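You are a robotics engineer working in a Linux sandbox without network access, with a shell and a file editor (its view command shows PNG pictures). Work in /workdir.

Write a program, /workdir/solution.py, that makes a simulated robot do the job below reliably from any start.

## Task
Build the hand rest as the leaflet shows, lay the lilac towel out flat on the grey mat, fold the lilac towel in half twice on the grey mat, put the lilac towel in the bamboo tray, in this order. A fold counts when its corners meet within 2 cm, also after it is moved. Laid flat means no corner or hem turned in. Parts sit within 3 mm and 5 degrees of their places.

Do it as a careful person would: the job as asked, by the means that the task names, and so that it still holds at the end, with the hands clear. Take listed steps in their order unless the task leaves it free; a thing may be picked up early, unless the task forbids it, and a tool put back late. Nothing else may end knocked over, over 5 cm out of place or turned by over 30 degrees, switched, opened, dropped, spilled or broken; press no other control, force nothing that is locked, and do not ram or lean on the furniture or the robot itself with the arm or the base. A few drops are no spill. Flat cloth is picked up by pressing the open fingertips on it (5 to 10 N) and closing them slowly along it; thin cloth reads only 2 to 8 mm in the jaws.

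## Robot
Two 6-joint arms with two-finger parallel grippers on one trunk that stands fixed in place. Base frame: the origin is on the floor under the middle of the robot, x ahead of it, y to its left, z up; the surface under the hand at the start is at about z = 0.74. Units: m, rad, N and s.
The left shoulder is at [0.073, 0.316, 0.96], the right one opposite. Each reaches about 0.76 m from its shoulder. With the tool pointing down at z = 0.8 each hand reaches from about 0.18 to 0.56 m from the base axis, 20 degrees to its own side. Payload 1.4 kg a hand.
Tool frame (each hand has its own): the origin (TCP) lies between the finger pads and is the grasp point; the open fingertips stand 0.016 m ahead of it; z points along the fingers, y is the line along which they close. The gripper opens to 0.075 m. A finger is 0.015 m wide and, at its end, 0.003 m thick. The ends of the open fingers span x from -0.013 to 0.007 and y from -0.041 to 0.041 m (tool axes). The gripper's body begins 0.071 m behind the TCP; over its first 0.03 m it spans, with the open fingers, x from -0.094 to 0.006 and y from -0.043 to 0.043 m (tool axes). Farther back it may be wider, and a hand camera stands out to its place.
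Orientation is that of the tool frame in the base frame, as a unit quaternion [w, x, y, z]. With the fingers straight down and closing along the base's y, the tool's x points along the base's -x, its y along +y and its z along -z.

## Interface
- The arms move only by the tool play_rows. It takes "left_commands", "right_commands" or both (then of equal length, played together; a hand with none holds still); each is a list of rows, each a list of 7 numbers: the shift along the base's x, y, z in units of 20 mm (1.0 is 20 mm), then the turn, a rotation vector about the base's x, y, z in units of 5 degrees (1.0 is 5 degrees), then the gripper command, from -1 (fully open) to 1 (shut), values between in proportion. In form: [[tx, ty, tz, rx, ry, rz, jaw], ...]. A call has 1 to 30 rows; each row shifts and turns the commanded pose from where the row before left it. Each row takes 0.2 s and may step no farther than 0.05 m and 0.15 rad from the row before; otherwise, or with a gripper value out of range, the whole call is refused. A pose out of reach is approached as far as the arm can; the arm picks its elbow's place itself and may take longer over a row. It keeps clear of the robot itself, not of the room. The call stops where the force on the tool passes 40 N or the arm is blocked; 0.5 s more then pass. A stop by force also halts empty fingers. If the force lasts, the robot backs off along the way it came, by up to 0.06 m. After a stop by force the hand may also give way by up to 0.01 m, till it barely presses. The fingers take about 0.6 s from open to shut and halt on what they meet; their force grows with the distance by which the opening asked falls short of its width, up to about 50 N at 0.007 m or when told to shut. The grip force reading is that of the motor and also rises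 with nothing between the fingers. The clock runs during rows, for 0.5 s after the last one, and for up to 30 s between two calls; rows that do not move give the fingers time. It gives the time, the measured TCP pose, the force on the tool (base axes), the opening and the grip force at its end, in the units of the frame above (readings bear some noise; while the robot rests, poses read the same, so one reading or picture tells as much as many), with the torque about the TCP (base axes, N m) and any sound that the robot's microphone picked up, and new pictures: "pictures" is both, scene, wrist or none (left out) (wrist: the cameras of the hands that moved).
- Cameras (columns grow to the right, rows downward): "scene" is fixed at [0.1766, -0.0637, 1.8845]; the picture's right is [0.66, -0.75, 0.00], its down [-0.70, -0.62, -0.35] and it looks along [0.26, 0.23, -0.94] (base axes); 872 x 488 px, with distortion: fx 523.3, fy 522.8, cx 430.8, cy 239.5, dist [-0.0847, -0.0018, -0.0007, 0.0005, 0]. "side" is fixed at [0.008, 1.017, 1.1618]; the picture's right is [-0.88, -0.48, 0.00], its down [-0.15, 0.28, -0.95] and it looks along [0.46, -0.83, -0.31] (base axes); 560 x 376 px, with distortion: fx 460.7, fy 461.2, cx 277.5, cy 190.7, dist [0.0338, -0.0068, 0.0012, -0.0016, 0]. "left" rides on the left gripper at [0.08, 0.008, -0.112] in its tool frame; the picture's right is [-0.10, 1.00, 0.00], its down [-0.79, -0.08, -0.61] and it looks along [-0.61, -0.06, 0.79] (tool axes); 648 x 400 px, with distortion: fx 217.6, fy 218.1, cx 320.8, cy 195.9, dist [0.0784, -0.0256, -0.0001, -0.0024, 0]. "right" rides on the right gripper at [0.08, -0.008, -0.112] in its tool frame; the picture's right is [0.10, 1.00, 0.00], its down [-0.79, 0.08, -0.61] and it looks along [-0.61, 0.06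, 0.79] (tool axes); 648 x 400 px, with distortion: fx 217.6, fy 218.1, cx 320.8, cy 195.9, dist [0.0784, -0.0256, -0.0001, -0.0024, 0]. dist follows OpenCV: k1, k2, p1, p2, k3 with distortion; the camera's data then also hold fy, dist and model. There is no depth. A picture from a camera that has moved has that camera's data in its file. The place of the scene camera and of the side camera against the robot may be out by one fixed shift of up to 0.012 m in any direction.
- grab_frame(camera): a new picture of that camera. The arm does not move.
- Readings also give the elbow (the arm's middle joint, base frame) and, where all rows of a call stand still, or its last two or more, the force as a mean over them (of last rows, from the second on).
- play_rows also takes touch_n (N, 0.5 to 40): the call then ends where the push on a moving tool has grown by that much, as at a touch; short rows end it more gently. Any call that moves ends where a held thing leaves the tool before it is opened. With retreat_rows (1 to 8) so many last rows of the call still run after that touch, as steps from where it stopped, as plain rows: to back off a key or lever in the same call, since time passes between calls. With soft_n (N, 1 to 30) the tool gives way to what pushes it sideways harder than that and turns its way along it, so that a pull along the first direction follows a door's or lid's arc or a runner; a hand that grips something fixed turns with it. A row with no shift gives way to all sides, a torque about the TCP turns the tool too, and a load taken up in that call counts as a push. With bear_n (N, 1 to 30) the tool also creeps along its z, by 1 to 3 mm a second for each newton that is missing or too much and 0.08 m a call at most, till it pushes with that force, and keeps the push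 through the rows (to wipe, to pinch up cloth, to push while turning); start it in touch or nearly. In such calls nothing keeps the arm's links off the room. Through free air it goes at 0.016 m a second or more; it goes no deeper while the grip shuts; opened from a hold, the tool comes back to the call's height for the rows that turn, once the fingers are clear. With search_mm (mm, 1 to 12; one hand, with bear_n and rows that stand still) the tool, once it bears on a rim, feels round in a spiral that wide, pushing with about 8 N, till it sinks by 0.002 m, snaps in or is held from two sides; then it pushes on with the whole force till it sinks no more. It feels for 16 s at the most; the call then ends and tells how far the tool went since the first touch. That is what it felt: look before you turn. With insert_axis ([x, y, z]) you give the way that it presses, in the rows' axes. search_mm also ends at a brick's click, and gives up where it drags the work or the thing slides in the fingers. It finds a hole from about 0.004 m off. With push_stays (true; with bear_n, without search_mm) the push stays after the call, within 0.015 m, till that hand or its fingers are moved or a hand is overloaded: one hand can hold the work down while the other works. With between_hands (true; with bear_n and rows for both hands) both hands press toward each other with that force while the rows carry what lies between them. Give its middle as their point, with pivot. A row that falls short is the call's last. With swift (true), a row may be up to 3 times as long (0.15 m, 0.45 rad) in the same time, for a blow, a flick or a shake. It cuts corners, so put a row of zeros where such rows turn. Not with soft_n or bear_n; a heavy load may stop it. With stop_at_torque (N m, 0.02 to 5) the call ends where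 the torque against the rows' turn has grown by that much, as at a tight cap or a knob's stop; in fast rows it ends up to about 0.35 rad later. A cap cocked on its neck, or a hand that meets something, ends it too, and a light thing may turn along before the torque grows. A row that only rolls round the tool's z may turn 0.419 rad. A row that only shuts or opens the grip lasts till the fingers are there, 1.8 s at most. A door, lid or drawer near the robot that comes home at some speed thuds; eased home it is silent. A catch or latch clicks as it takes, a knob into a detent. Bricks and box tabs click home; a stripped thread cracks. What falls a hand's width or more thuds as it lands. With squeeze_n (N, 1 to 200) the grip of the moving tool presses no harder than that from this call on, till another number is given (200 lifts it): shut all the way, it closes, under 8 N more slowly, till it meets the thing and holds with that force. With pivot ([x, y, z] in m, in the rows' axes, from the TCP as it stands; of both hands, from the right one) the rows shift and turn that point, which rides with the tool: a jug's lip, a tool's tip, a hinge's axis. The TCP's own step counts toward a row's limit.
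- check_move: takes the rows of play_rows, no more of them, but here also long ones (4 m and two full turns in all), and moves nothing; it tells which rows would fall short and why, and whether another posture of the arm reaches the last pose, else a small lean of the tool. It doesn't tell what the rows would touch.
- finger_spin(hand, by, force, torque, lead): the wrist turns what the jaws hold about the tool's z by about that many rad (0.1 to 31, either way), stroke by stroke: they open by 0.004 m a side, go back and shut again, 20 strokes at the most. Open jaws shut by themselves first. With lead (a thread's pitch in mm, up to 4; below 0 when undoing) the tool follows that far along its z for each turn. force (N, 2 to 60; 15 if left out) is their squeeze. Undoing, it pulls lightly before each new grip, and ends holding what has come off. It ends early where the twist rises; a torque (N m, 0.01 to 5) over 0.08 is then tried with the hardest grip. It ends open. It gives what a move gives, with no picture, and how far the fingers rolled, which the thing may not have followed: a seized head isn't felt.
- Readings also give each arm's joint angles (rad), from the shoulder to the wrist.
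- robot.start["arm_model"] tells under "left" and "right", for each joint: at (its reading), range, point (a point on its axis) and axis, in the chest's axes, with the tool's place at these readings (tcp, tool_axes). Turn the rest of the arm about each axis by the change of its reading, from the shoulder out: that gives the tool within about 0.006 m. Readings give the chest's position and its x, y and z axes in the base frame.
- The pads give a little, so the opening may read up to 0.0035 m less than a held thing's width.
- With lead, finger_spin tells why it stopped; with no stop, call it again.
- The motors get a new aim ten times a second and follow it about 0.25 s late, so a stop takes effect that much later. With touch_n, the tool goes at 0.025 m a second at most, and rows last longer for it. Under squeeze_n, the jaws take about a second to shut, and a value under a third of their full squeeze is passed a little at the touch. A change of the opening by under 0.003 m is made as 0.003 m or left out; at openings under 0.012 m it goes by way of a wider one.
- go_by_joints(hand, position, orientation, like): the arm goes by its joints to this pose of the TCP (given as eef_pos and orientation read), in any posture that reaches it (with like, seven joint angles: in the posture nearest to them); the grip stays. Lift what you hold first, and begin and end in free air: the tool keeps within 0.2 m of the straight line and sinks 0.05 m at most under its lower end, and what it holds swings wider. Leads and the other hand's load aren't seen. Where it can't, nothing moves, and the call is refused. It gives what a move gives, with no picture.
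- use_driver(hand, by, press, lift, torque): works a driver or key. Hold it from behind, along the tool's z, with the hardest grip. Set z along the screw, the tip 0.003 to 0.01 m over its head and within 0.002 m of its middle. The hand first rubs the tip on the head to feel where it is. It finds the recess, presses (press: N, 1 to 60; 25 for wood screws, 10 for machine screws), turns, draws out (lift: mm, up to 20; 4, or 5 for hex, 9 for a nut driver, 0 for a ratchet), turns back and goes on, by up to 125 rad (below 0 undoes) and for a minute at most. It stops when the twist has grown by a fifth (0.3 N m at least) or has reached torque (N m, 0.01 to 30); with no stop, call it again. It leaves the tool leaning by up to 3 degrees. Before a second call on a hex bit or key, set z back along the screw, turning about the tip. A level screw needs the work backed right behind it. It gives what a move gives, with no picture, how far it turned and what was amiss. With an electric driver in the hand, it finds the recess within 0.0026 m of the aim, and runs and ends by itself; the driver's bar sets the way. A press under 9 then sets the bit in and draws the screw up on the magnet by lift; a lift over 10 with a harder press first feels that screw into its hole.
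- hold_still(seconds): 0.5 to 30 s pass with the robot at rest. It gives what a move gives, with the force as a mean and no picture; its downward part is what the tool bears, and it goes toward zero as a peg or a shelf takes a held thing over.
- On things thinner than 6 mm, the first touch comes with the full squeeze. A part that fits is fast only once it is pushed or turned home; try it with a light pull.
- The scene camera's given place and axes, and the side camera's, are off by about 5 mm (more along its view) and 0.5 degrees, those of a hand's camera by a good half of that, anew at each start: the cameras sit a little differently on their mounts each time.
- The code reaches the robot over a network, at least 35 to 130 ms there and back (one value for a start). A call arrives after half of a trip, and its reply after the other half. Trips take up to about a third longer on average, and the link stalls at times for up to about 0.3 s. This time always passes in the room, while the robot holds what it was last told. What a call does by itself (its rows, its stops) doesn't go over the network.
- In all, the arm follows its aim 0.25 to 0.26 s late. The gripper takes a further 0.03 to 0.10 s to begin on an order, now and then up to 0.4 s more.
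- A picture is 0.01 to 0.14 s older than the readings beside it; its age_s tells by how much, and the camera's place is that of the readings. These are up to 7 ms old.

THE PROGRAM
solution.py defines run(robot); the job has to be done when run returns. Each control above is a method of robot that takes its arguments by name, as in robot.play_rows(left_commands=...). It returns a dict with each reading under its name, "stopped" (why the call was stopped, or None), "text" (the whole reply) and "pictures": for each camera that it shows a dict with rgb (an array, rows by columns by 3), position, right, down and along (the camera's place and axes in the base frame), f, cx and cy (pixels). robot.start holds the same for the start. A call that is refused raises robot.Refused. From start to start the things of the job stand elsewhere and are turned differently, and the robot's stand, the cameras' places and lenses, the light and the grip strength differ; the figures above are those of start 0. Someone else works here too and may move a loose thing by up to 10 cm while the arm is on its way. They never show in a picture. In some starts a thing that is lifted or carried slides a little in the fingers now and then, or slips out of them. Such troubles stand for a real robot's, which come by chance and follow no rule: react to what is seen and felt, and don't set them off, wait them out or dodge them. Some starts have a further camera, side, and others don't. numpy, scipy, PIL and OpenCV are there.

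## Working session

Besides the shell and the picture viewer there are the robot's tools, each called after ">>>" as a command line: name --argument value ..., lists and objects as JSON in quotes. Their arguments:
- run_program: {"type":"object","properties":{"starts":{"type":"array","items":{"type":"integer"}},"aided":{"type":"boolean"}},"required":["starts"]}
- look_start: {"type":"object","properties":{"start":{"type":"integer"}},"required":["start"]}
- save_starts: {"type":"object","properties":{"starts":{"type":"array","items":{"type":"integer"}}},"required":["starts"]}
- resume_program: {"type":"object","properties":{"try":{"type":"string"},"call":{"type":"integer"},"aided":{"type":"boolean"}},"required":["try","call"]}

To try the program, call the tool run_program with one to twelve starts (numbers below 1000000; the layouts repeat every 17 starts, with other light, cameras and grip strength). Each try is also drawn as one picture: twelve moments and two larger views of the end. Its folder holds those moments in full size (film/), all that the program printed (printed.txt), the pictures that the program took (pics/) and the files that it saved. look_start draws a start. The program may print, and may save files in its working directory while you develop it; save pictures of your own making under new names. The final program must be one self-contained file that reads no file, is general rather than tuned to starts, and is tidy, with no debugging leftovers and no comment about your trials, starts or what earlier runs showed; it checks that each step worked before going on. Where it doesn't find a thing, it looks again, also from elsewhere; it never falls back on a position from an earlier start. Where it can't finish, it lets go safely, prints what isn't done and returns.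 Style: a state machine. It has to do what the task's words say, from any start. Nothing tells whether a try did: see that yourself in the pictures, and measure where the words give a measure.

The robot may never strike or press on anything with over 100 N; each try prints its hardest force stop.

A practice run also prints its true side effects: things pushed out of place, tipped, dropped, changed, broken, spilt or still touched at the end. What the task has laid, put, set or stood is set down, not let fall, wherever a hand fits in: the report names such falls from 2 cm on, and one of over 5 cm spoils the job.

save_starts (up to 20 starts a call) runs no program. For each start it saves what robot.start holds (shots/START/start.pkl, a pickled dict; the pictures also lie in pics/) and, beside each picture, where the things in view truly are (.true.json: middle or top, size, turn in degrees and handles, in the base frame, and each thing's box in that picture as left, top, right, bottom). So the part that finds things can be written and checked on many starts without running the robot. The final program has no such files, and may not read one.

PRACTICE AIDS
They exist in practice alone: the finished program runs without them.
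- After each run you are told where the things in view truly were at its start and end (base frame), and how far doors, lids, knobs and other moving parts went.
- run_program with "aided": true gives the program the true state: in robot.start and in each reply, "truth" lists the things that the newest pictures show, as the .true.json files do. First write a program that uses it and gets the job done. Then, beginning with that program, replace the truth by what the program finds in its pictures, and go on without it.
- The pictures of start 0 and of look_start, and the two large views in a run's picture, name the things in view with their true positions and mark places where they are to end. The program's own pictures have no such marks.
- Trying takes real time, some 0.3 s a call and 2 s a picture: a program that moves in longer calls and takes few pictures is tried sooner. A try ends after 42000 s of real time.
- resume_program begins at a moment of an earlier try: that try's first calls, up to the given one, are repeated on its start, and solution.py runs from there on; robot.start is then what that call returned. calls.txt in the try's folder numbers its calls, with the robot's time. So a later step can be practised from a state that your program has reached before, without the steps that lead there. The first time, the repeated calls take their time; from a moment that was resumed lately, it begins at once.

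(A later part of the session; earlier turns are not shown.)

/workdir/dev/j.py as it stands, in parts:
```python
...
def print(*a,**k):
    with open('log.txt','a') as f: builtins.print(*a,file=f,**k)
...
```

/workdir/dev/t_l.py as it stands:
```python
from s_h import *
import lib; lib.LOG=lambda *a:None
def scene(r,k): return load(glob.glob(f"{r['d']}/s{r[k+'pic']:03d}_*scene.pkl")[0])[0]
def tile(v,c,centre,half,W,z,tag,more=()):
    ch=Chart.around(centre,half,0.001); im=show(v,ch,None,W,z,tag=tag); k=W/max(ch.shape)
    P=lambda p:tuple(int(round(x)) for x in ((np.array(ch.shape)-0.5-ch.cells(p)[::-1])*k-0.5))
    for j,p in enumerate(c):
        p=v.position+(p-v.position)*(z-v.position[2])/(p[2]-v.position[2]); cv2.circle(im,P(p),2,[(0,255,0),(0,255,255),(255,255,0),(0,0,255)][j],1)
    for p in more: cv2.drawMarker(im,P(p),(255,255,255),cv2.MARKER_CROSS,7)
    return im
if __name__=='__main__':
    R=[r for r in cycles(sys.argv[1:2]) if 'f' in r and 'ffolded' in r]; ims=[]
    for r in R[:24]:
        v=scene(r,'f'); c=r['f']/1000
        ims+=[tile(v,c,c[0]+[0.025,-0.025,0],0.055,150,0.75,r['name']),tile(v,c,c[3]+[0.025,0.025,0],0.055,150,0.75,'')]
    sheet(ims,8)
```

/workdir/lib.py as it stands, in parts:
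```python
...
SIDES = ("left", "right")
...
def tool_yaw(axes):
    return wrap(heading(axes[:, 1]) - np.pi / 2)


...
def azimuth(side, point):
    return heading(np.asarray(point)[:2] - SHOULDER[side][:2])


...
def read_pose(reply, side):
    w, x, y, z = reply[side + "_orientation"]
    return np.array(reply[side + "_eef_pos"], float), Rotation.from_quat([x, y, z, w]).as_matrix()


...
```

```bash
cd /workdir && cat dev/j.py dev/x.py dev/s_h.py dev/t_n.py; ls runs | tail -15
```

```text
import os, pickle, time, glob, copy, traceback, builtins
np.set_printoptions(precision=3, suppress=True, linewidth=200)
def print(*a,**k):
    with open('log.txt','a') as f: builtins.print(*a,file=f,**k)
START=int(os.getcwd().split('start')[-1].split('_')[0]) if 'start' in os.getcwd() else -1
class Spy:
    def __init__(s,robot): s.r=robot; s.start=robot.start; s.Refused=robot.Refused; s.n=0; s.truth={}; s.t=0; s.note(robot.start); s.last=None
    def note(s,rep):
        tr=rep.get('truth') or []
        for t in tr:
            if t['name']!='gold post': s.truth[t['name']]=t
        s.truth['posts']=[t for t in tr if t['name']=='gold post']
        s.t=rep.get('time',s.t)
    def __getattr__(s,k):
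        def f(**kw):
            rep=getattr(s.r,k)(**kw); s.n+=1; s.note(rep)
            open('texts.txt','a').write(f"--- {s.n} {k} { {a:(len(b) if a.endswith('commands') else b) for a,b in kw.items()} }\n{rep.get('text','')[:1500]}\n")
            if 'out of reach' in rep.get('text',''): print('   !!',s.n,[l[:170] for l in rep['text'].split('\n') if 'out of reach' in l])
            if rep.get('stopped') and 'touch_n' not in kw: print('   !stop',s.n,rep['stopped'][:150])
            return rep
        return f
def fmt(x):
    if isinstance(x,Plan): return f'plan(from {fmt(x.thing)} to {fmt(x.goal)} lift {x.lift} cost {x.grip.cost:.2f} w {x.grip.width})'
    if isinstance(x,Solid): return f"<{' '.join('%.1f'%v for v in x.middle*1000)} | {' '.join('%.1f'%v for v in np.degrees(turn_between(np.eye(3),x.axes)))}>"
    if isinstance(x,np.ndarray): return '('+' '.join('%.0f'%v for v in x.ravel()*1000)+')'
    return f'{x:.3g}' if isinstance(x,float) else str(x)
class DevJob(Job):
    STOP=None; noting=False; KEEP=('first_fold','second_fold','put_away','check_tray','straighten_fold','check_folds')
    def __init__(s,robot):
        s.spy=Spy(robot); Job.__init__(s,s.spy); rig=s.rig; s.k=0; s.t0=time.time(); s.tmat=None
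        rig.note=s.note; rig.log=s.log; globals()['LOG']=s.log; s.first=None; s.tag='x'
        scene=rig.scene
        def sc():
            v=scene(); s.keep(s.tag,'scene',v); return v
        rig.scene=sc
        for h in rig.hands.values():
            def lk(h=h,look=h.look):
                v=look()
                if s.tag in s.KEEP and not s.noting: s.keep(s.tag,h.side,v)
                return v
            h.look=lk
        if 'grey mat' in s.spy.truth: s.tmat=np.r_[s.spy.truth['grey mat']['top'],0]
        t=robot.start['time']
        if t>1:
            fs=glob.glob(f'/workdir/my/state/{START}_*.pkl'); q=np.r_[robot.start['left_joint angles'],robot.start['right_joint angles']]
            f=min(fs,key=lambda f:abs(float(f.split('_')[-1][:-4])-t)); S=pickle.load(open(f,'rb')); print('resumed',f,t)
            s.first=S.pop('state'); s.spy.n=S.pop('n'); rig.scene_change,rig.greys,c=S.pop('rig'); s.__dict__.update(S); s.uncalibrated=[]
            s.tray=s.tray and Solid(*s.tray)
            if s.flat: d=s.flat; s.flat=Outline.__new__(Outline); s.flat.__dict__.update(d)
            if s.bench:
                b=s.bench; s.bench=B=Bench.__new__(Bench); B.foot=b['foot'] and Solid(*b['foot']); B.cushion=b['cushion'] and Solid(*b['cushion']); B.filled=b['filled']; B.posts=[]
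            for a in SIDES: rig.hands[a].errors,rig.hands[a].mount,rig.hands[a].opening=c[a]
    def log(s,*a): print(f'[{s.spy.n}]',*map(fmt,a))
    def mine(s,p): return placed(np.array(p)-s.tmat[:3],s.mat)
    def keep(s,tag,c,v):
        s.k+=1; n=f's{s.k:03d}_{tag}_{c}'; cv2.imwrite(n+'.png',v.image[:,:,::-1].astype(np.uint8))
        pickle.dump((v.image.astype(np.uint8),v.position,v.axes,v.lens,np.packbits(v.hidden),s.spy.truth.get('lilac towel'),s.mat,s.tmat,v.grey,dict(s.spy.truth)),open(n+'.pkl','wb'))
    def note(s,tag,*more):
        hs=[h for h in s.rig.hands.values() if h.opening==0 or h in more]
        if s.tmat is not None:
            s.noting=True
            for h in hs: s.keep(tag,h.side,h.look())
            s.noting=False
        print(f'[{s.spy.n}]',tag,f's{s.k}',*[f"{h.side[0]} p={fmt(h.fingertips)} w={h.width*1000:.1f}" for h in hs]); s.truth(False)
    def truth(s,parts=True):
        T=s.spy.truth
        if s.tmat is None or s.mat is None: return
        if s.done and 'lilac towel' in T:
            t=T['lilac towel']; c=s.mine(t['own_corners'])
            print('     T open',t['lies_open'],*map(fmt,c),'gaps',[int(1000*norm((a-b)[:2])) for i,a in enumerate(c[:3]) for b in c[i+1:]] if s.folds or s.tag=='first_fold' else '')
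        else:
            m=lambda t:fmt(s.mine(t['centre']))
            print('     T',*[f"{n[-7:]}{m(T[n])}y{T[n]['yaw']:.0f}t{T[n]['tilt']}" for n in ('hand rest foot','wrist cushion') if n in T],*[f"{m(t)}t{t['tilt']}" for t in T['posts']])
    def step(s,state):
        if s.first: state=getattr(s,s.first); s.first=None
        s.tag=name=state.__name__
        if name.startswith('survey'):
            b=s.bench and dict(foot=s.bench.foot and tuple(s.bench.foot),cushion=s.bench.cushion and tuple(s.bench.cushion),filled=s.bench.filled)
            rig=s.rig; S=dict(state=name,n=s.spy.n,rig=(rig.scene_change,rig.greys,{a:(h.errors,h.mount,h.opening) for a,h in rig.hands.items()}),bench=b,
                   **{k:getattr(s,k) for k in 'mat tmat folds done cushion_pressed overhang'.split()},flat=s.flat and s.flat.__dict__,tray=s.tray and tuple(s.tray))
            pickle.dump(S,open(f'/workdir/my/state/{START}_{s.spy.t:.1f}.pkl','wb'))
        print(f'== {name} call {s.spy.n} t={s.spy.t} real={time.time()-s.t0:.0f}')
        try: nxt=state()
        except (Trouble,s.spy.Refused):
            s.note('trouble'); raise
        except Exception:
            print('CRASH',traceback.format_exc()); return None
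        if name.startswith('survey'): print(f'   s{s.k}',f'area {s.towel.area/TOWEL**2:.2f}' if s.towel else (s.bench.filled,[int(stands(p)) for p in s.bench.posts])); s.truth()
        if nxt and s.STOP and s.STOP(nxt.__name__): return None
        return nxt
def run(robot):
    DevJob(robot).run()
def variant():
    n=0
    while True:
        try: os.mkdir(f'/workdir/my/var/{n}'); return n
        except FileExistsError: n+=1
DevJob.MOST_TRIES=dict(Job.MOST_TRIES,spread_towel=30,pull_towel=16,unfold_towel=16,put_away=6,second_fold=7,first_fold=4,survey_parts=20,survey_towel=70)
PAR.update(g1=0.024,g2=1,g3=0)
DevJob.KEEP=()
V1=[dict(bow=0.0,left=-0.001,right=0.026),dict(bow=0.02,left=-0.001,right=0.026),dict(bow=0.0,left=-0.005,right=0.029),dict(bow=0.02,left=-0.005,right=0.029)]
V2=[dict(z2=0.028,s3=0.008),dict(z2=0.02,s3=0.008),dict(z2=0.028,s3=0.012),dict(z2=0.02,s3=0.012)]
_ff=Job.first_fold
def first_fold(s):
    k=s.tries['first_fold']+START
    v=dict(V1[k%4],**V2[(k+START//4+(s.tries['first_fold']>2))%4]); PAR.update(v); print('     variant',v)
    return _ff(s)
DevJob.first_fold=first_fold
def fold_anew(s):
    return Job.fold_anew(s) if s.tries['first_fold']<4 and s.tries['check_tray']<3 else None
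DevJob.fold_anew=fold_anew
from vis import *
import re
# fold 1 T-B; fold 2: T-left, T-right, B-right against B-left: held, after, in the tray
def parse(l): return np.array([[int(x) for x in m.split()] for m in re.findall(r'\(([-\d ]+)\)',l)])
def cycles(runs):
    R=[]
    for d in sorted(sum((glob.glob(f'/workdir/runs/{a}_start*') for a in runs),[]),key=lambda d:(d.split('/')[-1][:3],int(d.split('start')[1]))):
        L=open(d+'/log.txt').read().split('\n'); r=None; last=None; act=None
        for i,l in enumerate(L):
            if l.startswith('== '):
                st=l.split()[1]
                if st=='first_fold':
                    c=last; m=c.mean(0); order=[int(np.argmax((c-m)[:,:2]@v)) for v in ([-1,1],[1,1],[1,-1],[-1,-1])]
                    r=dict(d=d,name=d.split('/')[-1].replace('start','')[1:],flat=c[order],call=int(l.split()[3]),v={},bad=''); R.append(r)
                if st in('first_fold','second_fold','put_away'): act=st[0]
                elif st not in('survey_towel','recover') and not st.startswith('check'): act=None
            if not act: 
                if l.startswith('     T open'): last=parse(l)
                continue
            if re.match(r'\[\d+\] gap ',l): r[act+'est']=1000*float(l.split()[2])
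            if l.startswith('     variant'): r['v']=eval(l[13:])
            if l and l[0] not in ' [=': r['bad']+=act+':'+l.split(': ')[-1][:30]+';'
            if l.startswith('     T open'):
                last=parse(l); h=L[i-1].split(); tag=h[1]
                if tag=='area': tag=''; r[act+'pic']=int(h[0][1:])
                elif 'w=' in h[-1]: r[act+tag+'w']=float(h[-1][2:]); r[act+tag+'p']=parse(L[i-1]); r[act+'hand']=h[3]; r[act+tag+'pic']=int(h[2][1:])
                r[act+tag]=last[order]; r[act+tag+'open']=float(l.split()[2])
    return R
G=lambda c:max(norm((a-b)[:2]) for a in c for b in c)
if __name__=='__main__':
    f=lambda v:'%3d%4d'%tuple(v[:2]); S=lambda c,ks=(1,2,3):','.join(f(c[k]-c[0]) for k in ks)
    for r in sorted(cycles(sys.argv[1:]),key=lambda r:os.environ.get('K') and str([r['v'].get(k) for k in os.environ['K'].split(',')]) or ''):
        o=f"{r['name']:6s}"+' '.join(str(len(v) if isinstance(v,tuple) else v) for v in r['v'].values())
        if 'f' in r: c=r['f']; o+=f" L{f(c[1]-c[0])} R{f(c[2]-c[3])}"
        if 's' in r and 'sfolded' in r: o+=f" |{r['shand']} {r['spinchedw']} {S(r['s'])} G{G(r['s']):2.0f}/{r.get('sest',0):2.0f}"
        if 'p' in r and 'pdown' in r: o+=f" |{r['ppinchedw']} {S(r['p'])} G{G(r['p']):2.0f}/{r.get('pest',0):2.0f}"
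        print(o,r['bad'])
from t_l import *
def before(r):
    fs=sorted(glob.glob(f"{r['d']}/s*survey_towel_scene.pkl")); k=fs.index(glob.glob(f"{r['d']}/s{r['fpic']:03d}_*scene.pkl")[0])
    v0,_,mat,_=load(fs[k-1]); ch=Chart(mat[:2]+[-0.32,-0.65],mat[:2]+[0.42,0.35],0.002)
    return Outline.find(load(fs[k])[0],ch).overhang(Outline.find(v0,ch))
if __name__=='__main__':
    key=sys.argv[1]; A=[]; got=[]; lib.LOG=lambda *a:got.append(a)
    for r in cycles(sys.argv[2:]):
        if not(key in r and ('pdown' in r or key=='s') and 'sfolded' in r): continue
        v=scene(r,key); c=r[key]/1000; oh=before(r); g=corner_gap(v,c.mean(0)+[0.07,-0.07,0],TRAY_Z if key=='p' else MAT_Z,oh[0]); F=r['f']
        A.append([G(r[key]),1000*g,G(r['p']) if 'p' in r else 0,1000*oh[0],(F[0]-F[1])[0],1000*oh[1],(F[3]-F[2])[0]])
        print(r['name'],np.round(A[-1]).astype(int),(1000*(got[-1][1]-c[3])[:2]).round().astype(int),'est',(1000*got[-1][2][1:]*[1,-1]).round().astype(int).ravel(),'true',(r[key]-r[key][3])[[1,2,0],:2].ravel())
    A=np.array(A); d=A[:,0]-A[:,1]; print(d.mean(),d.std())
079_start43
079_start44
079_start45
080_start46
080_start47
080_start48
080_start49
080_start50
080_start51
080_start52
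080_start53
080_start54
080_start55
080_start56
080_start57
```

```bash
cd /workdir && python3 dev/s_h.py 079 080; grep -n '!!\|!stop' runs/080_start55/log.txt | head -20
```

```text
79_34 0 0.0 0.115 0.04 L-15   3 R -7   2 s:both layers of the doubled tow;s:both layers of the doubled tow;s:both layers of the doubled tow;s:both layers of the doubled tow;s:both layers of the doubled tow;s:both layers of the doubled tow;s:both layers of the doubled tow;s:fold the towel again, put the ;
79_35 0 0.0 0.085 0.0 L 11   8 R -9   5 |r 4.2  11  11, 11  24, 21  15 G26/ 0 |6.4  10  11, 11  24, 16  15 G26/ 0 
79_35 3 0.0 0.085 0.02 L -2   6 R -8   9 |r 4.2  -2   7,  8  26, 14  14 G27/ 0 |3.8   3   6, 17  22, 23  11 G28/ 0 p:the folded towel's closed corn;p:the folded towel's closed corn;
79_35 0 1.0 0.085 0.04 L -8   4 R -6  18 |r 4.2 -10   7,  8  22, 12   9 G23/ 0 |5.1  -1   5, 15  21, 17   8 G26/ 0 
79_36 0 0.0 0.115 0.02 L -8   1 R  0   3 |r 4.2  -8   2,  4  19,  4   6 G21/ 0 |3.8  -3   2,  8  22,  4   7 G23/ 0 
79_36 0 0.0 0.085 0.04 L-23   0 R-34   6 |r 4.2 -23   1,-20  17, 11   1 G35/ 0 |6.5 -21   3,-20  15,  4  -9 G34/ 0 
79_36 3 0.0 0.085 0.0 L-11   6 R-17  11 |r 4.2 -10   3,  0  18, 19   5 G29/ 0 |4.6  -9   6,  7  24, 19  -6 G32/ 0 p:the folded towel's closed corn;
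79_37 0 0.0 0.085 0.04 L -7   1 R-24   1 |l 3.9 -12  -6,-14  12,  6  -8 G28/ 0 p:the folded towel's closed corn;p:the folded towel's closed corn;p:the folded towel's closed corn;p:the folded towel's closed corn;p:the folded towel's closed corn;p:the folded towel's closed corn;p:put the towel in the tray;
79_38 3 0.0 0.085 0.0 L-14   0 R -2   7 |r 4.2 -15   1,-14   4, -5  -7 G15/ 0 |4.5 -12   6, -8   8, -9  -9 G17/ 0 
79_38 0 1.0 0.085 0.02 L -2   4 R -2  13 |r 4.2  -3   4,  4  13,  3  -3 G16/ 0 |5.3   0   4,  7  11,  1 -11 G23/ 0 
79_38 0 0.0 0.115 0.04 L-14   5 R -7   4 |r 4.2 -16   5,-10  19, -5   0 G21/ 0 |3.9 -12   8, -4  15, -9  -8 G24/ 0 
79_39 0 1.0 0.085 0.02 L -9   5 R -7   5 |r 4.3  -8   3,  0  19,  4   2 G19/ 0 |6.5  -8   3,  3  21,  0  -1 G22/ 0 
79_39 0 0.0 0.115 0.04 L 12  -3 R -3   4 |r 4.3   7   6,  4  20,  8   5 G20/ 0 |4.1   7   3, 10  10,  7  -9 G19/ 0 
79_39 0 0.0 0.085 0.0 L  1   1 R -3   9 |r 4.6   1   4,  3   8,  8   0 G 9/ 0 |5.5   4   7,  8  11,  6  -1 G14/ 0 
79_40 3 0.0 0.085 0.04 L-12  -5 R-19  -9 s:both layers of the doubled tow;s:both layers of the doubled tow;s:both layers of the doubled tow;s:both layers of the doubled tow;s:both layers of the doubled tow;s:both layers of the doubled tow;
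79_40 0 1.0 0.085 0.0 L 28   5 R  5   2 |r 4.1  29   8, 21  14, 17   1 G30/ 0 |3.7  32   6, 24  15, 11   0 G33/ 0 f:the towel slipped out of the f;
79_40 0 0.0 0.115 0.02 L  6   1 R -7   4 f:fold the towel again, put the ;
79_41 0 1.0 0.085 0.0 L -5  -1 R -8   8 |r 3.9  -5  -1, -1  12,  8   3 G14/ 0 |4.5   0   8,  4  12,  5  -4 G16/ 0 
79_41 0 0.0 0.115 0.02 L  2   5 R-27   9 |r 3.9   0  -2,  1  20, 24   2 G29/ 0 |5.7   1  -3,  8  13, 27  -6 G28/ 0 
79_41 0 0.0 0.085 0.04 L -3   3 R -1   7 |r 3.9  -3   4,  2  16,  7   2 G16/ 0 |4.5  -1   1,  8  11,  8  -9 G20/ 0 
79_42 0 0.0 0.115 0.02 L -4   4 R -6   6 |r 4.2  -5   5,  3  19,  7   1 G19/ 0 |4.3  -1   4, 13  11, 10  -8 G19/ 0 
79_42 0 0.0 0.085 0.04 L-15   7 R -7  14 |r 3.9 -15   8, -8   9, -5  12 G17/ 0 |6.8   0   6,  9   3,  9  -1 G11/ 0 s:both layers of the doubled tow;s:both layers of the doubled tow;
79_42 3 0.0 0.085 0.0 L -8  -1 R  5  15 |r 4.2  -5  -2,  9   9, 11  -1 G18/ 0 |6.5  -3   0, 11  13, 11  -2 G19/ 0 
79_43 0 0.0 0.085 0.04 L  4   8 R -5  11 |r 3.8   4   9,  2  17, 10   0 G19/ 0 |4.6   4   5,  0   6, 11 -12 G21/ 0 
79_43 3 0.0 0.085 0.0 L 17   7 R  6   6 |r 4.3  22  11, 16  20,  6  15 G26/ 0 |4.9  28  12, 26  17, 13  11 G31/ 0 p:the folded towel's closed corn;
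79_43 0 1.0 0.085 0.02 L  0   7 R  1   7 |r 4.1   0   6, -2  13,  3   4 G13/ 0 |3.8   2   3,  0  11,  0  -3 G14/ 0 
79_44 0 0.0 0.115 0.0 L  1   6 R  2  10 |r 3.9   0   7,  4  14, 13   5 G15/ 0 |5.0   0   3,  3   9,  2  -8 G17/ 0 
79_44 0 0.0 0.085 0.02 L  1   3 R  9  -1 |r 4.5   0   2, 10  24,  0   7 G26/ 0 |6.4   1   2, 13  23,  1   4 G26/ 0 
79_44 3 0.0 0.085 0.04 L  3  11 R-10   4 s:both layers of the doubled tow;s:both layers of the doubled tow;s:both layers of the doubled tow;s:both layers of the doubled tow;s:both layers of the doubled tow;s:fold the towel again, put the ;
79_45 0 0.0 0.085 0.02 L -7   1 R -7   4 |r 4.1  -6   3, -3  18,  2   0 G19/ 0 |3.7  -3   6,  3  14,  1  -6 G20/ 0 
79_45 3 0.0 0.085 0.04 L -3   6 R -5   3 |r 3.7  -4   5,  7  23, 13   5 G24/ 0 |6.1   2   4, 17  13, 17  -5 G21/ 0 
79_45 0 1.0 0.085 0.0 L-17  -1 R  3  13 |r 4.4 -18  -1,-19   0,-18 -15 G23/ 0 |4.4 -15   4,-13   5,-20 -16 G26/ 0 
80_46 0.02 -0.005 0.029 0.028 0.012 L125   9 R128  -1 f:a hand with the towel was stop;
80_46 0.0 -0.001 0.026 0.02 0.012 L-12   8 R -5  14 |r 4.2 -13   9,-12   3, -7  -6 G16/27 |4.8 -11  13, -9   8,-10  -8 G21/25 
80_46 0.02 -0.001 0.026 0.02 0.008 L116   7 R103   2 f:a hand with the towel was stop;
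80_46 0.0 -0.005 0.029 0.028 0.012 L -4   3 R -7   7 |r 4.2  -6   5, -3  14,  5   0 G16/29 |7.0  -2   7,  1  14,  2  -5 G19/23 
80_47 0.0 -0.001 0.026 0.02 0.012 L -1  13 R -8  16 |r 4.7  -2  14, -1  14,  2  11 G14/19 |7.0   2  16,  1  13,  0   7 G16/16 
80_47 0.02 -0.001 0.026 0.028 0.008 L 74   6 R 73  -4 f:a hand with the towel was stop;
80_47 0.0 -0.005 0.029 0.028 0.012 L-12   5 R -4  12 |r 4.4 -12   4,-15   9,-14   1 G17/20 |6.8  -5   6, -7  11,-11   0 G13/17 
80_47 0.02 -0.005 0.029 0.02 0.012 L112  -2 R148  -8 f:a hand with the towel was stop;
80_48 0.02 -0.001 0.026 0.02 0.008 L 96   8 R 83   3 f:a hand with the towel was stop;
80_48 0.0 -0.005 0.029 0.028 0.012 L -3   3 R -8  18 |r 4.1  -3   6, -6  12, -2  12 G13/18 |6.3  -2   8, -5  13, -6   6 G14/23 
80_48 0.02 -0.005 0.029 0.028 0.008 L 85  -3 R 93  -2 f:a hand with the towel was stop;
80_48 0.0 -0.001 0.026 0.02 0.008 L  2   9 R -2  19 |r 4.4   2  13,  5   7,  7   7 G13/21 |6.5   6  14,  1  14,  6   5 G15/16 
80_49 0.0 -0.005 0.029 0.028 0.012 L  4  10 R -3   9 |l 4.6   3  11, -4  22,-11   4 G22/30 p:the folded towel's closed corn;p:the folded towel's closed corn;p:the folded towel's closed corn;p:the folded towel's closed corn;p:the folded towel's closed corn;p:the folded towel's closed corn;p:put the towel in the tray;
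80_50 0.02 -0.005 0.029 0.02 0.012 L  2   5 R -6  25 |l 4.3   0   1,-11   3,  2  -4 G15/48 |7.3   3   6,-14   2,-10 -10 G21/13 
80_50 0.0 -0.001 0.026 0.028 0.008 L  9  17 R -8  18 |l 4.3  10  13, -7  17,  1   8 G18/30 |3.6  12  13, -7  17, -5   9 G19/29 
80_50 0.02 -0.001 0.026 0.028 0.012 L  3  14 R-15  15 |l 4.0   2   9,-15  10, -5   1 G18/22 |5.0   3  11,-20  10,-18  -4 G26/22 
80_51 0.0 -0.001 0.026 0.028 0.008 L -7  13 R-10  16 |r 4.2  -8  14, -6  22,  1  13 G23/31 |4.9  -4  15,  2  20,  4   5 G20/18 
80_51 0.02 -0.001 0.026 0.02 0.008 L -4  10 R -7  18 |l 4.2  -4  13,-13  18, -8  15 G22/25 |4.6   1  14,-12  12,-14   4 G18/19 
80_51 0.0 -0.005 0.029 0.02 0.012 L -4   3 R -4  18 |l 3.8  -9   8,-15   8,-10  -8 G17/20 |6.3  -6  12,-13   8,-17 -14 G28/25 
80_52 0.02 -0.001 0.026 0.028 0.012 L -2  14 R-11  19 |r 4.7   1  19,  7  31, 16  34 G38/33 |4.7   7  18, 12  30, 16  30 G34/28 
80_52 0.0 -0.005 0.029 0.02 0.012 L  8   8 R-11  15 |r 4.7   7  16,  7  16, 17  13 G21/26 |4.7   5  13,  7  13,  9   1 G15/16 
80_52 0.02 -0.005 0.029 0.02 0.008 L 81  16 R 72   4 f:a hand with the towel was stop;
80_52 0.0 -0.001 0.026 0.028 0.012 L-25  15 R-11  20 
80_53 0.0 -0.005 0.029 0.02 0.012 L -4   2 R-23  18 
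80_53 0.02 -0.005 0.029 0.028 0.008 L 85  -3 R 90 -10 f:a hand with the towel was stop;
80_53 0.0 -0.001 0.026 0.028 0.012 L  0   9 R -8  17 |r 5.0   1  14, -3  25,  9  25 G27/29 |6.5  -2  18, -7  24, -4  22 G25/10 
80_53 0.02 -0.001 0.026 0.02 0.012 L 82   5 R 66   4 f:a hand with the towel was stop;
80_54 0.02 -0.005 0.029 0.028 0.008 L  2   3 R -4  16 |l 3.9   2   6,-14   2,-13  -8 G21/14 |5.2   7   8,-22   5,-20  -7 G31/17 
80_54 0.0 -0.001 0.026 0.02 0.008 L -7  11 R-23  21 
80_54 0.02 -0.001 0.026 0.02 0.012 L-10   7 R -5  18 |l 3.7 -10   9,-18   0,-15 -13 G23/27 |3.7   4  10, -9  -6,-10 -19 G32/31 
80_54 0.0 -0.005 0.029 0.028 0.008 L -2  11 R -6  18 |l 4.0  -3   9,-13   9, -8  -2 G16/18 |3.8   4   8,  6  -5,  8 -16 G24/25 
80_55 0.0 -0.001 0.026 0.02 0.008 L 22  16 R  3  15 |r 4.3  24  14,  9  13,  5   5 G28/36 |5.8  24  14,  6  15,  2   2 G28/21 f:a hand with the towel was stop;
80_55 0.02 -0.001 0.026 0.028 0.012 L 93   3 R 96  -1 f:a hand with the towel was stop;
80_55 0.0 -0.005 0.029 0.028 0.008 L 12   9 R 15  14 |r 4.3  14   6, 11  13, -2   1 G18/29 |3.6  19   6, 23  10,  3  -4 G25/33 f:a hand with the towel was stop;
80_55 0.02 -0.005 0.029 0.02 0.008 L 66  -5 R 86   4 f:a hand with the towel was stop;
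80_56 0.02 -0.001 0.026 0.02 0.012 L108  10 R 77  16 f:a hand with the towel was stop;
80_56 0.0 -0.005 0.029 0.028 0.008 L  1   7 R -6  17 |r 4.2   0   7, -5   8,  8   6 G13/21 |6.7   3   7, -3   8, -1  -1 G 9/12 
80_56 0.02 -0.005 0.029 0.028 0.012 L129  14 R118   3 f:a hand with the towel was stop;
80_56 0.0 -0.001 0.026 0.02 0.012 L -2   9 R -7  18 |r 4.5  -3   9, -7   9, -2   1 G11/29 |6.7   2   8, -4   9, -5  -7 G17/16 
80_57 0.0 -0.005 0.029 0.028 0.008 L  1   6 R -3  15 |r 4.4   2  11, -4  15,  0  13 G16/24 |3.6   5   8,  2  10,  0   1 G10/15 
80_57 0.02 -0.005 0.029 0.02 0.008 L106   3 R 89  -2 f:a hand with the towel was stop;
80_57 0.0 -0.001 0.026 0.02 0.012 L  1   8 R -7  10 |r 4.4   1  11,  2  11,  7   5 G11/20 |4.8   0  11,  0  13, -3  -3 G16/18 
80_57 0.02 -0.001 0.026 0.028 0.008 L 71   9 R 37  17 f:a hand with the towel was stop;
100:   !! 197 ['right hand out of reach, approached as far as the arm can: row 1 (row 1: the arm is stretched; short by 0.006 m and 0.0 rad)']
132:   !! 248 ["left hand out of reach, approached as far as the arm can: row 1 (row 1: the arm would meet the robot's body; short by 0.009 m and 0.0 rad)"]
149:   !! 268 ['left hand out of reach, approached as far as the arm can: row 1 (row 1: the arm would meet the other arm; short by 0.013 m and 0.017 rad)']
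172:   !! 289 ["right hand out of reach, approached as far as the arm can: row 4 (row 4: the arm can't take that pose from this posture; short by 0.004 m and 0.0 rad)"]
173:   !! 290 ["right hand out of reach, approached as far as the arm can: row 2 (row 2: the arm can't take that pose from this posture; short by 0.008 m and 0.0 rad)"]
207:   !stop 316 stopped in row 10 (right hand): the held thing left the tool; the commanded pose is now the measured one
216:   !! 327 ['right hand out of reach, approached as far as the arm can: row 1 (row 1: the arm is stretched; short by 0.013 m and 0.0 rad)']
255:   !! 376 ["left hand out of reach, approached as far as the arm can: row 1 (row 1: the arm would meet the robot's body; short by 0.008 m and 0.0 rad)"]
257:   !! 377 ["left hand out of reach, approached as far as the arm can: row 1 (row 1: the arm would meet the robot's body; short by 0.014 m and 0.0 rad)"]
270:   !stop 390 stopped in row 10 (left hand): the held thing left the tool; the commanded pose is now the measured one
274:   !! 395 ['right hand out of reach, approached as far as the arm can: row 10 (row 10: the arm would meet the other arm; short by 0.012 m and 0.035 rad)']
279:   !! 398 ['right hand out of reach, approached as far as the arm can: row 2 (row 2: the arm would meet the other arm; short by 0.012 m and 0.0 rad)']
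292:   !stop 410 stopped in row 10 (left hand): the held thing left the tool; the commanded pose is now the measured one
302:   !! 424 ["left hand out of reach, approached as far as the arm can: row 1 (row 1: the arm would meet the robot's body; short by 0.011 m and 0.0 rad)"]
304:   !! 425 ["left hand out of reach, approached as far as the arm can: row 1 (row 1: the arm would meet the robot's body; short by 0.015 m and 0.0 rad)"]
305:   !! 426 ["left hand out of reach, approached as far as the arm can: row 1 (row 1: the arm would meet the robot's body; short by 0.036 m and 0.0 rad)"]
306:   !! 427 ["left hand out of reach, approached as far as the arm can: row 1 (row 1: the arm would meet the robot's body; short by 0.034 m and 0.0 rad)"]
315:   !stop 429 stopped in row 3 (left hand): the arm was blocked (hand on the robot's body); the commanded pose is now the measured one
334:   !! 444 ['left hand out of reach, approached as far as the arm can: row 3 (row 3: the arm would meet the other arm; short by 0.005 m and 0.017 rad)']
339:   !stop 447 stopped in row 1 (left hand): the arm was blocked (arm near the other arm); the commanded pose is now the measured one
```

```bash
cd /workdir && sed -n 238,262p runs/080_start55/log.txt | cut -c1-220; echo; grep -A22 '^--- 376 ' runs/080_start55/texts.txt | cut -c1-250; cat src/10_geom.py | sed -n 1,157p | grep -n "def \|^class " 
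```

```text
   s59 area 0.71
     T open 0.71 (412 -230 747) (379 -126 754) (271 131 751) (535 39 752) gaps 
== spread_towel call 354 t=527.9 real=1519
[354] pair 0.398 0.294 (538 40 745) (411 -227 745)
[356] look left (541 38 745) (3 -2 0) 0.894
[357] look right (412 -229 745) (1 -2 0) 0.826
[360] touch (535 34 748) (410 -223 744)
[361] bear (534 33 746) (410 -223 742)
[363] shut (518 25 749) (405 -209 743)
[366] pinched s61 l p=(521 26 754) w=1.8 r p=(406 -210 753) w=2.5
     T open 0.7 (408 -210 758) (380 -126 755) (273 134 753) (522 30 754) gaps 
[368] off (0 0 1) (1 0 -0)
[370] hang s63 l p=(612 125 1059) w=1.8 r p=(613 -139 1058) w=2.2
     T open 0.08 (608 -138 1064) (607 -162 784) (612 133 775) (607 125 1063) gaps 
[372] off (6 -1 2) (9 3 1)
[374] laid s65 l p=(275 123 748) w=1.8 r p=(278 -137 747) w=2.2
     T open 0.97 (281 -134 753) (559 -161 746) (562 136 744) (275 124 755) gaps 
   !! 376 ["left hand out of reach, approached as far as the arm can: row 1 (row 1: the arm would meet the robot's body; short by 0.008 m and 0.0 rad)"]
== survey_towel call 376 t=559.5 real=1639
   !! 377 ["left hand out of reach, approached as far as the arm can: row 1 (row 1: the arm would meet the robot's body; short by 0.014 m and 0.0 rad)"]
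[379] tray 0.616 (583 -314) 0
[379] rectangle (294 296 300 292) 0.00839 -0.0206
   s66 area 1.03
     T open 0.99 (264 -153 747) (559 -161 746) (562 136 744) (268 135 752) gaps 
== first_fold call 379 t=567.0 real=1647

--- 376 play_rows {'left_commands': 4, 'right_commands': 4}
time: 559.5
left_eef_pos: [0.2554, 0.1351, 0.7645]
left_orientation: [-0.039, 0.903, 0.429, 0.004]
left_force: [0.7, -1.1, -1.6]
left_moment: [-0.01, 0.01, -0.01]
left_width: 0.0356
left_finger_force: 0.0
left_joint angles: [0.887, 0.405, 0.0, 2.323, 0.487, 1.597, -1.368]
left_elbow: [0.1381, 0.2039, 1.203]
left hand out of reach, approached as far as the arm can: row 1 (row 1: the arm would meet the robot's body; short by 0.008 m and 0.0 rad)
right_eef_pos: [0.2447, -0.1725, 0.7658]
right_orientation: [0.008, 0.769, -0.639, 0.012]
right_force: [-0.1, 1.1, -0.5]
right_moment: [0.03, -0.02, 0.01]
right_width: 0.0364
right_finger_force: 0.0
right_joint angles: [0.787, 0.321, 0.0, 2.445, 0.389, 1.597, -0.969]
right_elbow: [0.1328, -0.2269, 1.2108]
left joints allow a turn about the tool's z of: [0.0, -3.665]
right joints allow a turn about the tool's z of: [3.316, -0.175]
chest position: [0.0, 0.0001, 0.9602]
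chest axes: [[1.0, 0.0, 0.0], [0.0, 1.0, 0.0], [0.0, 0.0, 1.0]]
5:def norm(v):
9:def unit(v):
14:def wrap(angle, period=2 * np.pi):
18:def heading(v):
22:def bearing(angle):
26:def at_height(point, z):
30:def crossing(start, direction, other_start, other_direction):
35:def turn(vector):
40:def turn_between(start, end):
45:class Solid(collections.namedtuple("Solid", "middle axes")):
49:    def level(cls, middle, yaw=0.0):
53:    def yaw(self):
56:    def points(self, own):
59:    def own(self, points):
62:    def carrying(self, other):
66:    def relative(self, other):
70:    def nudged(self, change):
73:    def raised(self, height):
76:    def spun(self, angle, axis=UP):
80:    def toward(self, other, share):
84:def tool_axes(yaw, tilt=0.0, toward=None):
90:def tool_yaw(axes):
94:def arm_frames(side, q):
107:def forward(side, q):
112:def inverse(side, position, axes):
130:def azimuth(side, point):
134:def gravity_torques(side, q):
144:def rectangle(size, step):
155:def placed(points, pose):
```

```bash
cd /workdir && ls runs/080_start55 | head -20; ls runs/080_start55/*survey_towel_scene.png | tail -4;  ls runs/080_start49/*scene.png | tail -3; sed -n 262,306p runs/080_start55/log.txt | cut -c1-200
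```

```text
calls.txt
film
film.png
log.txt
pics
printed.txt
s001_survey_parts_scene.pkl
s001_survey_parts_scene.png
s002_took_left.pkl
s002_took_left.png
s003_carried_left.pkl
s003_carried_left.png
s004_survey_parts_scene.pkl
s004_survey_parts_scene.png
s005_took_left.pkl
s005_took_left.png
s006_over_left.pkl
s006_over_left.png
s007_pressed_left.pkl
s007_pressed_left.png
runs/080_start55/s137_survey_towel_scene.png
runs/080_start55/s140_survey_towel_scene.png
runs/080_start55/s147_survey_towel_scene.png
runs/080_start55/s154_survey_towel_scene.png
runs/080_start49/s072_survey_towel_scene.png
runs/080_start49/s073_survey_towel_scene.png
runs/080_start49/s074_survey_towel_scene.png
== first_fold call 379 t=567.0 real=1647
     variant {'bow': 0.02, 'left': -0.001, 'right': 0.026, 'z2': 0.028, 's3': 0.012}
[381] look left (268 140 745) (-3 2 -0) 0.721
[382] look right (262 -155 745) (-11 -0 -0) 0.655
[384] look left (564 137 745) (-6 1 -0) 0.879
[385] look right (561 -164 745) (-5 -3 -0) 0.849
[388] touch (558 132 748) (557 -159 746)
[389] bear (558 131 747) (557 -158 745)
   !stop 390 stopped in row 10 (left hand): the held thing left the tool; the commanded pose is now the measured one
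[391] shut (547 121 749) (548 -147 746)
[394] pinched s68 l p=(548 121 760) w=2.2 r p=(548 -148 758) w=2.2
     T open 0.98 (264 -153 747) (547 -149 761) (548 124 760) (268 135 752) gaps [283, 396, 288, 273, 398, 280]
   !! 395 ['right hand out of reach, approached as far as the arm can: row 10 (row 10: the arm would meet the other arm; short by 0.012 m and 0.035 rad)']
[397] trouble s70 l p=(425 108 835) w=2.2 r p=(434 -121 833) w=2.2
     T open 0.67 (264 -153 747) (434 -119 838) (423 110 840) (268 135 752) gaps [173, 306, 288, 229, 303, 157]
first fold: a hand with the towel was stopped on its way
== recover call 397 t=588.6 real=1720
   !! 398 ['right hand out of reach, approached as far as the arm can: row 2 (row 2: the arm would meet the other arm; short by 0.012 m and 0.0 rad)']
== survey_towel call 401 t=598.7 real=1740
[402] tray 0.62 (583 -314) 0
[402] rectangle (190 306 195 292) 0.00895 -0.0202
[402] rectangle (190 306 195 292) 0.00895 -0.0202
   s71 area 0.67
     T open 0.66 (264 -153 747) (360 -154 751) (361 138 753) (268 135 752) gaps 
== spread_towel call 402 t=598.7 real=1742
[402] pair 0.408 0.294 (462 142 745) (456 -156 745)
[404] look left (464 135 745) (2 -7 0) 0.89
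[405] look right (458 -156 745) (1 0 0) 0.801
[408] touch (457 131 748) (452 -151 748)
[409] bear (457 131 746) (452 -151 747)
   !stop 410 stopped in row 10 (left hand): the held thing left the tool; the commanded pose is now the measured one
[411] shut (446 122 748) (444 -143 748)
[414] pinched s73 l p=(446 121 759) w=2.9 r p=(444 -142 759) w=3.2
     T open 0.65 (264 -153 747) (362 -156 751) (362 138 752) (268 135 752) gaps 
[416] off (0 -2 1) (2 2 2)
[418] hang s75 l p=(611 123 1059) w=2.5 r p=(614 -137 1060) w=2.9
     T open 0.16 (565 -156 885) (583 -154 994) (606 139 984) (629 128 869) gaps 
[420] off (10 1 5) (17 3 4)
[422] laid s77 l p=(280 126 751) w=2.5 r p=(286 -136 750) w=2.5
     T open 0.63 (458 -160 744) (279 -117 743) (365 128 744) (466 134 745) gaps 
   !! 424 ["left hand out of reach, approached as far as the arm can: row 1 (row 1: the arm would meet the robot's body; short by 0.011 m and 0.0 rad)"]
== survey_towel call 424 t=627.7 real=1891
   !! 425 ["left hand out of reach, approached as far as the arm can: row 1 (row 1: the arm would meet the robot's body; short by 0.015 m and 0.0 rad)"]
   !! 426 ["left hand out of reach, approached as far as the arm can: row 1 (row 1: the arm would meet the robot's body; short by 0.036 m and 0.0 rad)"]
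   !! 427 ["left hand out of reach, approached as far as the arm can: row 1 (row 1: the arm would meet the robot's body; short by 0.034 m and 0.0 rad)"]
```

View /workdir/runs/080_start55/s066_survey_towel_scene.png

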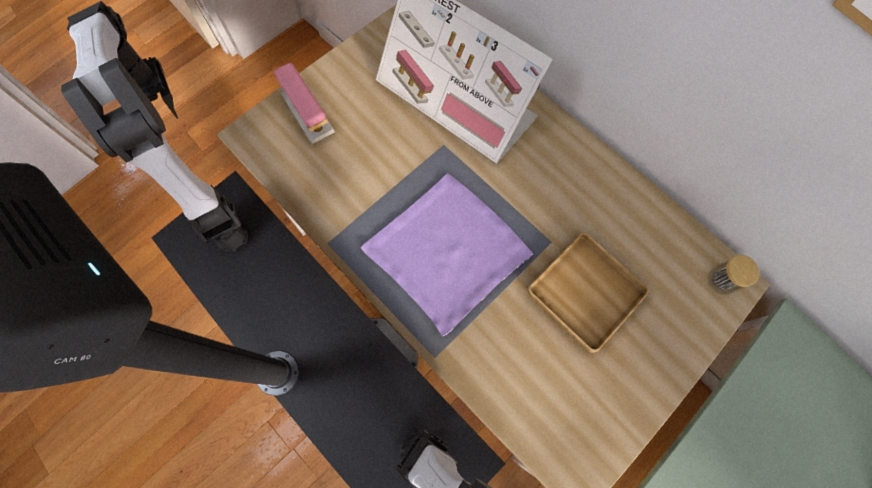

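View /workdir/runs/080_start49/s072_survey_towel_scene.png

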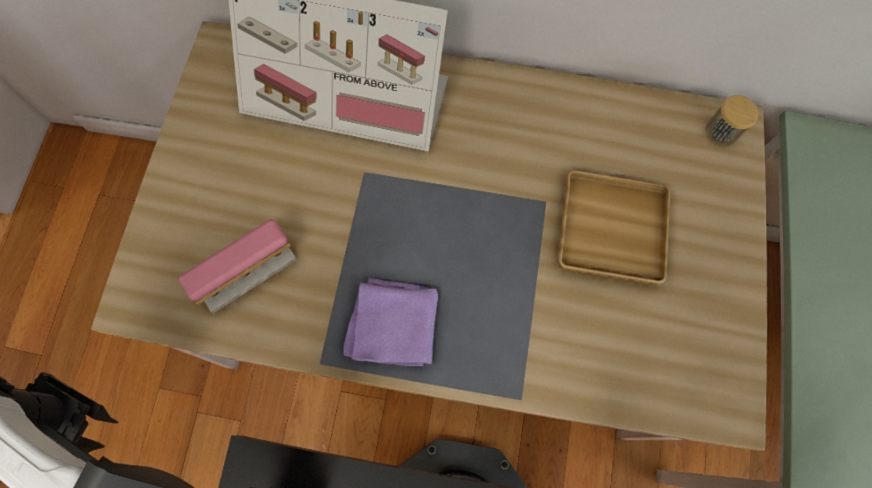

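```bash
cd /workdir && grep -n '!!\|!stop' runs/080_start55/log.txt | sed -n 20,60p | cut -c1-190; sed -n 84,142p src/10_geom.py
```

```text
339:   !stop 447 stopped in row 1 (left hand): the arm was blocked (arm near the other arm); the commanded pose is now the measured one
349:   !! 455 ["left hand out of reach, approached as far as the arm can: row 3 (row 3: the arm would meet the robot's body; short by 0.007 m and 0.017 rad)"]
373:   !! 474 ['right hand out of reach, approached as far as the arm can: row 1 (row 1: the arm is stretched; short by 0.012 m and 0.0 rad)']
413:   !! 523 ["left hand out of reach, approached as far as the arm can: row 1 (row 1: the arm would meet the robot's body; short by 0.008 m and 0.0 rad)"]
427:   !stop 537 stopped in row 10 (right hand): the held thing left the tool; the commanded pose is now the measured one
431:   !! 543 ['right hand out of reach, approached as far as the arm can: row 1 (row 1: the arm would meet the other arm; short by 0.011 m and 0.035 rad)']
448:   !stop 557 stopped in row 10 (right hand): the held thing left the tool; the commanded pose is now the measured one
455:   !! 565 ['right hand out of reach, approached as far as the arm can: row 3 (row 3: joint 4 at its end (1 is at the shoulder); short by 0.005 m and 0.0 rad)']
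497:   !! 602 ['right hand out of reach, approached as far as the arm can: row 1 (row 1: the arm is stretched; short by 0.009 m and 0.0 rad)']
533:   !! 645 ['right hand out of reach, approached as far as the arm can: row 10 (row 10: the arm would meet the other arm; short by 0.019 m and 0.07 rad)']
538:   !! 648 ['right hand out of reach, approached as far as the arm can: row 3 (row 3: the arm would meet the other arm; short by 0.02 m and 0.0 rad)']
560:   !! 674 ["left hand out of reach, approached as far as the arm can: row 1 (row 1: the arm would meet the robot's body; short by 0.01 m and 0.0 rad)"]
562:   !! 675 ["left hand out of reach, approached as far as the arm can: row 2 (row 2: the arm would meet the robot's body; short by 0.023 m and 0.0 rad)"]
571:   !! 681 ["left hand out of reach, approached as far as the arm can: row 3 (row 3: the arm would meet the robot's body; short by 0.02 m and 0.0 rad)"]
595:   !! 700 ['right hand out of reach, approached as far as the arm can: row 1 (row 1: the arm is stretched; short by 0.015 m and 0.0 rad)']
606:   !stop 711 stopped in row 9 (right hand): the held thing left the tool; the commanded pose is now the measured one
635:   !! 749 ["left hand out of reach, approached as far as the arm can: row 1 (row 1: the arm would meet the robot's body; short by 0.009 m and 0.0 rad)"]
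def tool_axes(yaw, tilt=0.0, toward=None):
    """Fingers down with the camera looking along yaw, then leant by tilt in the heading toward."""
    toward = yaw if toward is None else toward
    return turn(-tilt * bearing(toward + np.pi / 2)) @ turn(yaw * UP) @ turn(np.pi * Y)


def tool_yaw(axes):
    return wrap(heading(axes[:, 1]) - np.pi / 2)


def arm_frames(side, q):
    """A point on each joint's axis, the axes, and the tool's orientation."""
    base = turn(q[0] * UP)
    shoulder = SHOULDER[side] + SHOULDER_OFFSET * base[:, 0]
    elbow = shoulder + UPPER_ARM * base @ turn(q[1] * Y)[:, 2]
    pitch = elbow + FOREARM * base @ turn((q[1] + q[2] - FOREARM_BEND) * Y)[:, 2]
    hand = base @ turn((q[1] + q[2] + q[3]) * Y)
    wrist = pitch + WRIST * hand[:, 2]
    axes = hand @ turn(q[4] * X) @ turn(q[5] * UP)
    points = np.array([SHOULDER[side], shoulder, elbow, pitch, wrist, wrist])
    return points, np.array([UP, base[:, 1], base[:, 1], base[:, 1], hand[:, 0], axes[:, 2]]), axes


def forward(side, q):
    points, _, axes = arm_frames(side, q)
    return points[5] + axes @ WRIST_TO_TCP, axes


def inverse(side, position, axes):
    """The joint angles for a tool pose, and the span from the shoulder to the wrist."""
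    wrist = position - axes @ WRIST_TO_TCP - SHOULDER[side]
    base = heading(wrist)
    back = turn(-base * UP)
    wrist, local = back @ wrist, back @ axes
    swing = -np.arcsin(np.clip(local[1, 2], -1, 1))
    pitch = np.arctan2(local[0, 2], local[2, 2]) % (2 * np.pi)
    rest = (turn(pitch * Y) @ turn(swing * X)).T @ local
    out = wrist[0] - WRIST * np.sin(pitch) - SHOULDER_OFFSET
    high = wrist[2] - WRIST * np.cos(pitch)
    span = np.hypot(out, high)
    bend = np.arccos(np.clip((span ** 2 - UPPER_ARM ** 2 - FOREARM ** 2) / (2 * UPPER_ARM * FOREARM), -1, 1))
    lift = np.arctan2(out, high) - np.arctan2(FOREARM * np.sin(bend), UPPER_ARM + FOREARM * np.cos(bend))
    elbow = bend + FOREARM_BEND
    return np.array([base, lift, elbow, pitch - lift - elbow, swing, heading(rest[:, 0])]), span


def azimuth(side, point):
    return heading(np.asarray(point)[:2] - SHOULDER[side][:2])


def gravity_torques(side, q):
    """Roughly what the arm's own weight loads each joint with (N m)."""
    points, axes, tool = arm_frames(side, q)
    masses = np.array([0.0, 1.2, 1.0, 0.45, 0.4, 0.7])
    centres = (points + np.roll(points, -1, 0)) / 2
    centres[5] = points[5] + 0.07 * tool[:, 2]
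    moments = [(masses[j:, None] * (centres[j:] - points[j])).sum(0) for j in range(6)]
    return (np.cross(moments, -9.81 * UP) * axes).sum(1)
```

```bash
cd /workdir && cat > dev/pz.py <<'EOF'
import sys,re,numpy as np
sys.path.insert(0,'/workdir')
from lib import *
t=open(f'/workdir/runs/{sys.argv[1]}/texts.txt').read().split('\n--- ')
for n in sys.argv[2:]:
    b=[x for x in t if x.lstrip('- ').startswith(n+' ')][0]
    o=[n]
    for side in SIDES:
        m=re.search(side+r'_eef_pos: (.*)',b)
        if not m: continue
        p=eval(m[1]); q=eval(re.search(side+r'_orientation: (.*)',b)[1]); _,A=read_pose({side+'_eef_pos':p,side+'_orientation':q},side)
        o.append(f"{side[0]} {np.round(p,3)} yaw {tool_yaw(A):.2f} tilt {np.arccos(-A[2,2]):.2f} az {azimuth(side,p):.2f}")
    print(*o)
EOF
python3 dev/pz.py 080_start55 268 376 391 395 447 540 543 544 642 645 646; grep -c "other arm" runs/07[89]*/log.txt runs/080*/log.txt | grep -v ':0'; grep -c "robot's body" runs/079*/log.txt runs/080*/log.txt | grep -v ':0'
```

```text
268 l [0.296 0.132 0.785] yaw -1.94 tilt 0.07 az -0.62 r [ 0.269 -0.136  0.782] yaw 1.51 tilt 0.02 az 0.66
376 l [0.255 0.135 0.764] yaw -2.25 tilt 0.08 az -0.70 r [ 0.245 -0.172  0.766] yaw 1.75 tilt 0.03 az 0.60
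391 l [0.541 0.112 0.762] yaw -0.74 tilt 0.34 az -0.37 r [ 0.542 -0.165  0.76 ] yaw 0.68 tilt 0.28 az 0.27
395 l [0.422 0.099 0.853] yaw -1.45 tilt 0.07 az -0.51 r [ 0.43  -0.134  0.852] yaw 1.09 tilt 0.04 az 0.42
447 l [0.296 0.107 0.813] yaw -2.41 tilt 0.03 az -0.69 r [ 0.278 -0.144  0.82 ] yaw 1.93 tilt 0.01 az 0.62
540
543 l [0.285 0.127 0.783] yaw -2.03 tilt 0.10 az -0.66 r [ 0.28  -0.141  0.786] yaw 1.46 tilt 0.02 az 0.63
544
642 l [0.535 0.12  0.768] yaw -0.72 tilt 0.33 az -0.36 r [ 0.54  -0.154  0.766] yaw 0.68 tilt 0.30 az 0.30
645 l [0.417 0.101 0.849] yaw -1.31 tilt 0.07 az -0.51 r [ 0.438 -0.126  0.849] yaw 1.06 tilt 0.03 az 0.43
646
runs/078_start27/log.txt:5
runs/079_start43/log.txt:6
runs/079_start44/log.txt:9
runs/079_start45/log.txt:1
runs/080_start46/log.txt:4
runs/080_start47/log.txt:9
runs/080_start48/log.txt:4
runs/080_start52/log.txt:2
runs/080_start53/log.txt:4
runs/080_start55/log.txt:8
runs/080_start56/log.txt:4
runs/080_start57/log.txt:4
runs/079_start34/log.txt:22
runs/079_start38/log.txt:5
runs/079_start39/log.txt:1
runs/079_start44/log.txt:1
runs/080_start47/log.txt:1
runs/080_start51/log.txt:6
runs/080_start55/log.txt:14
```

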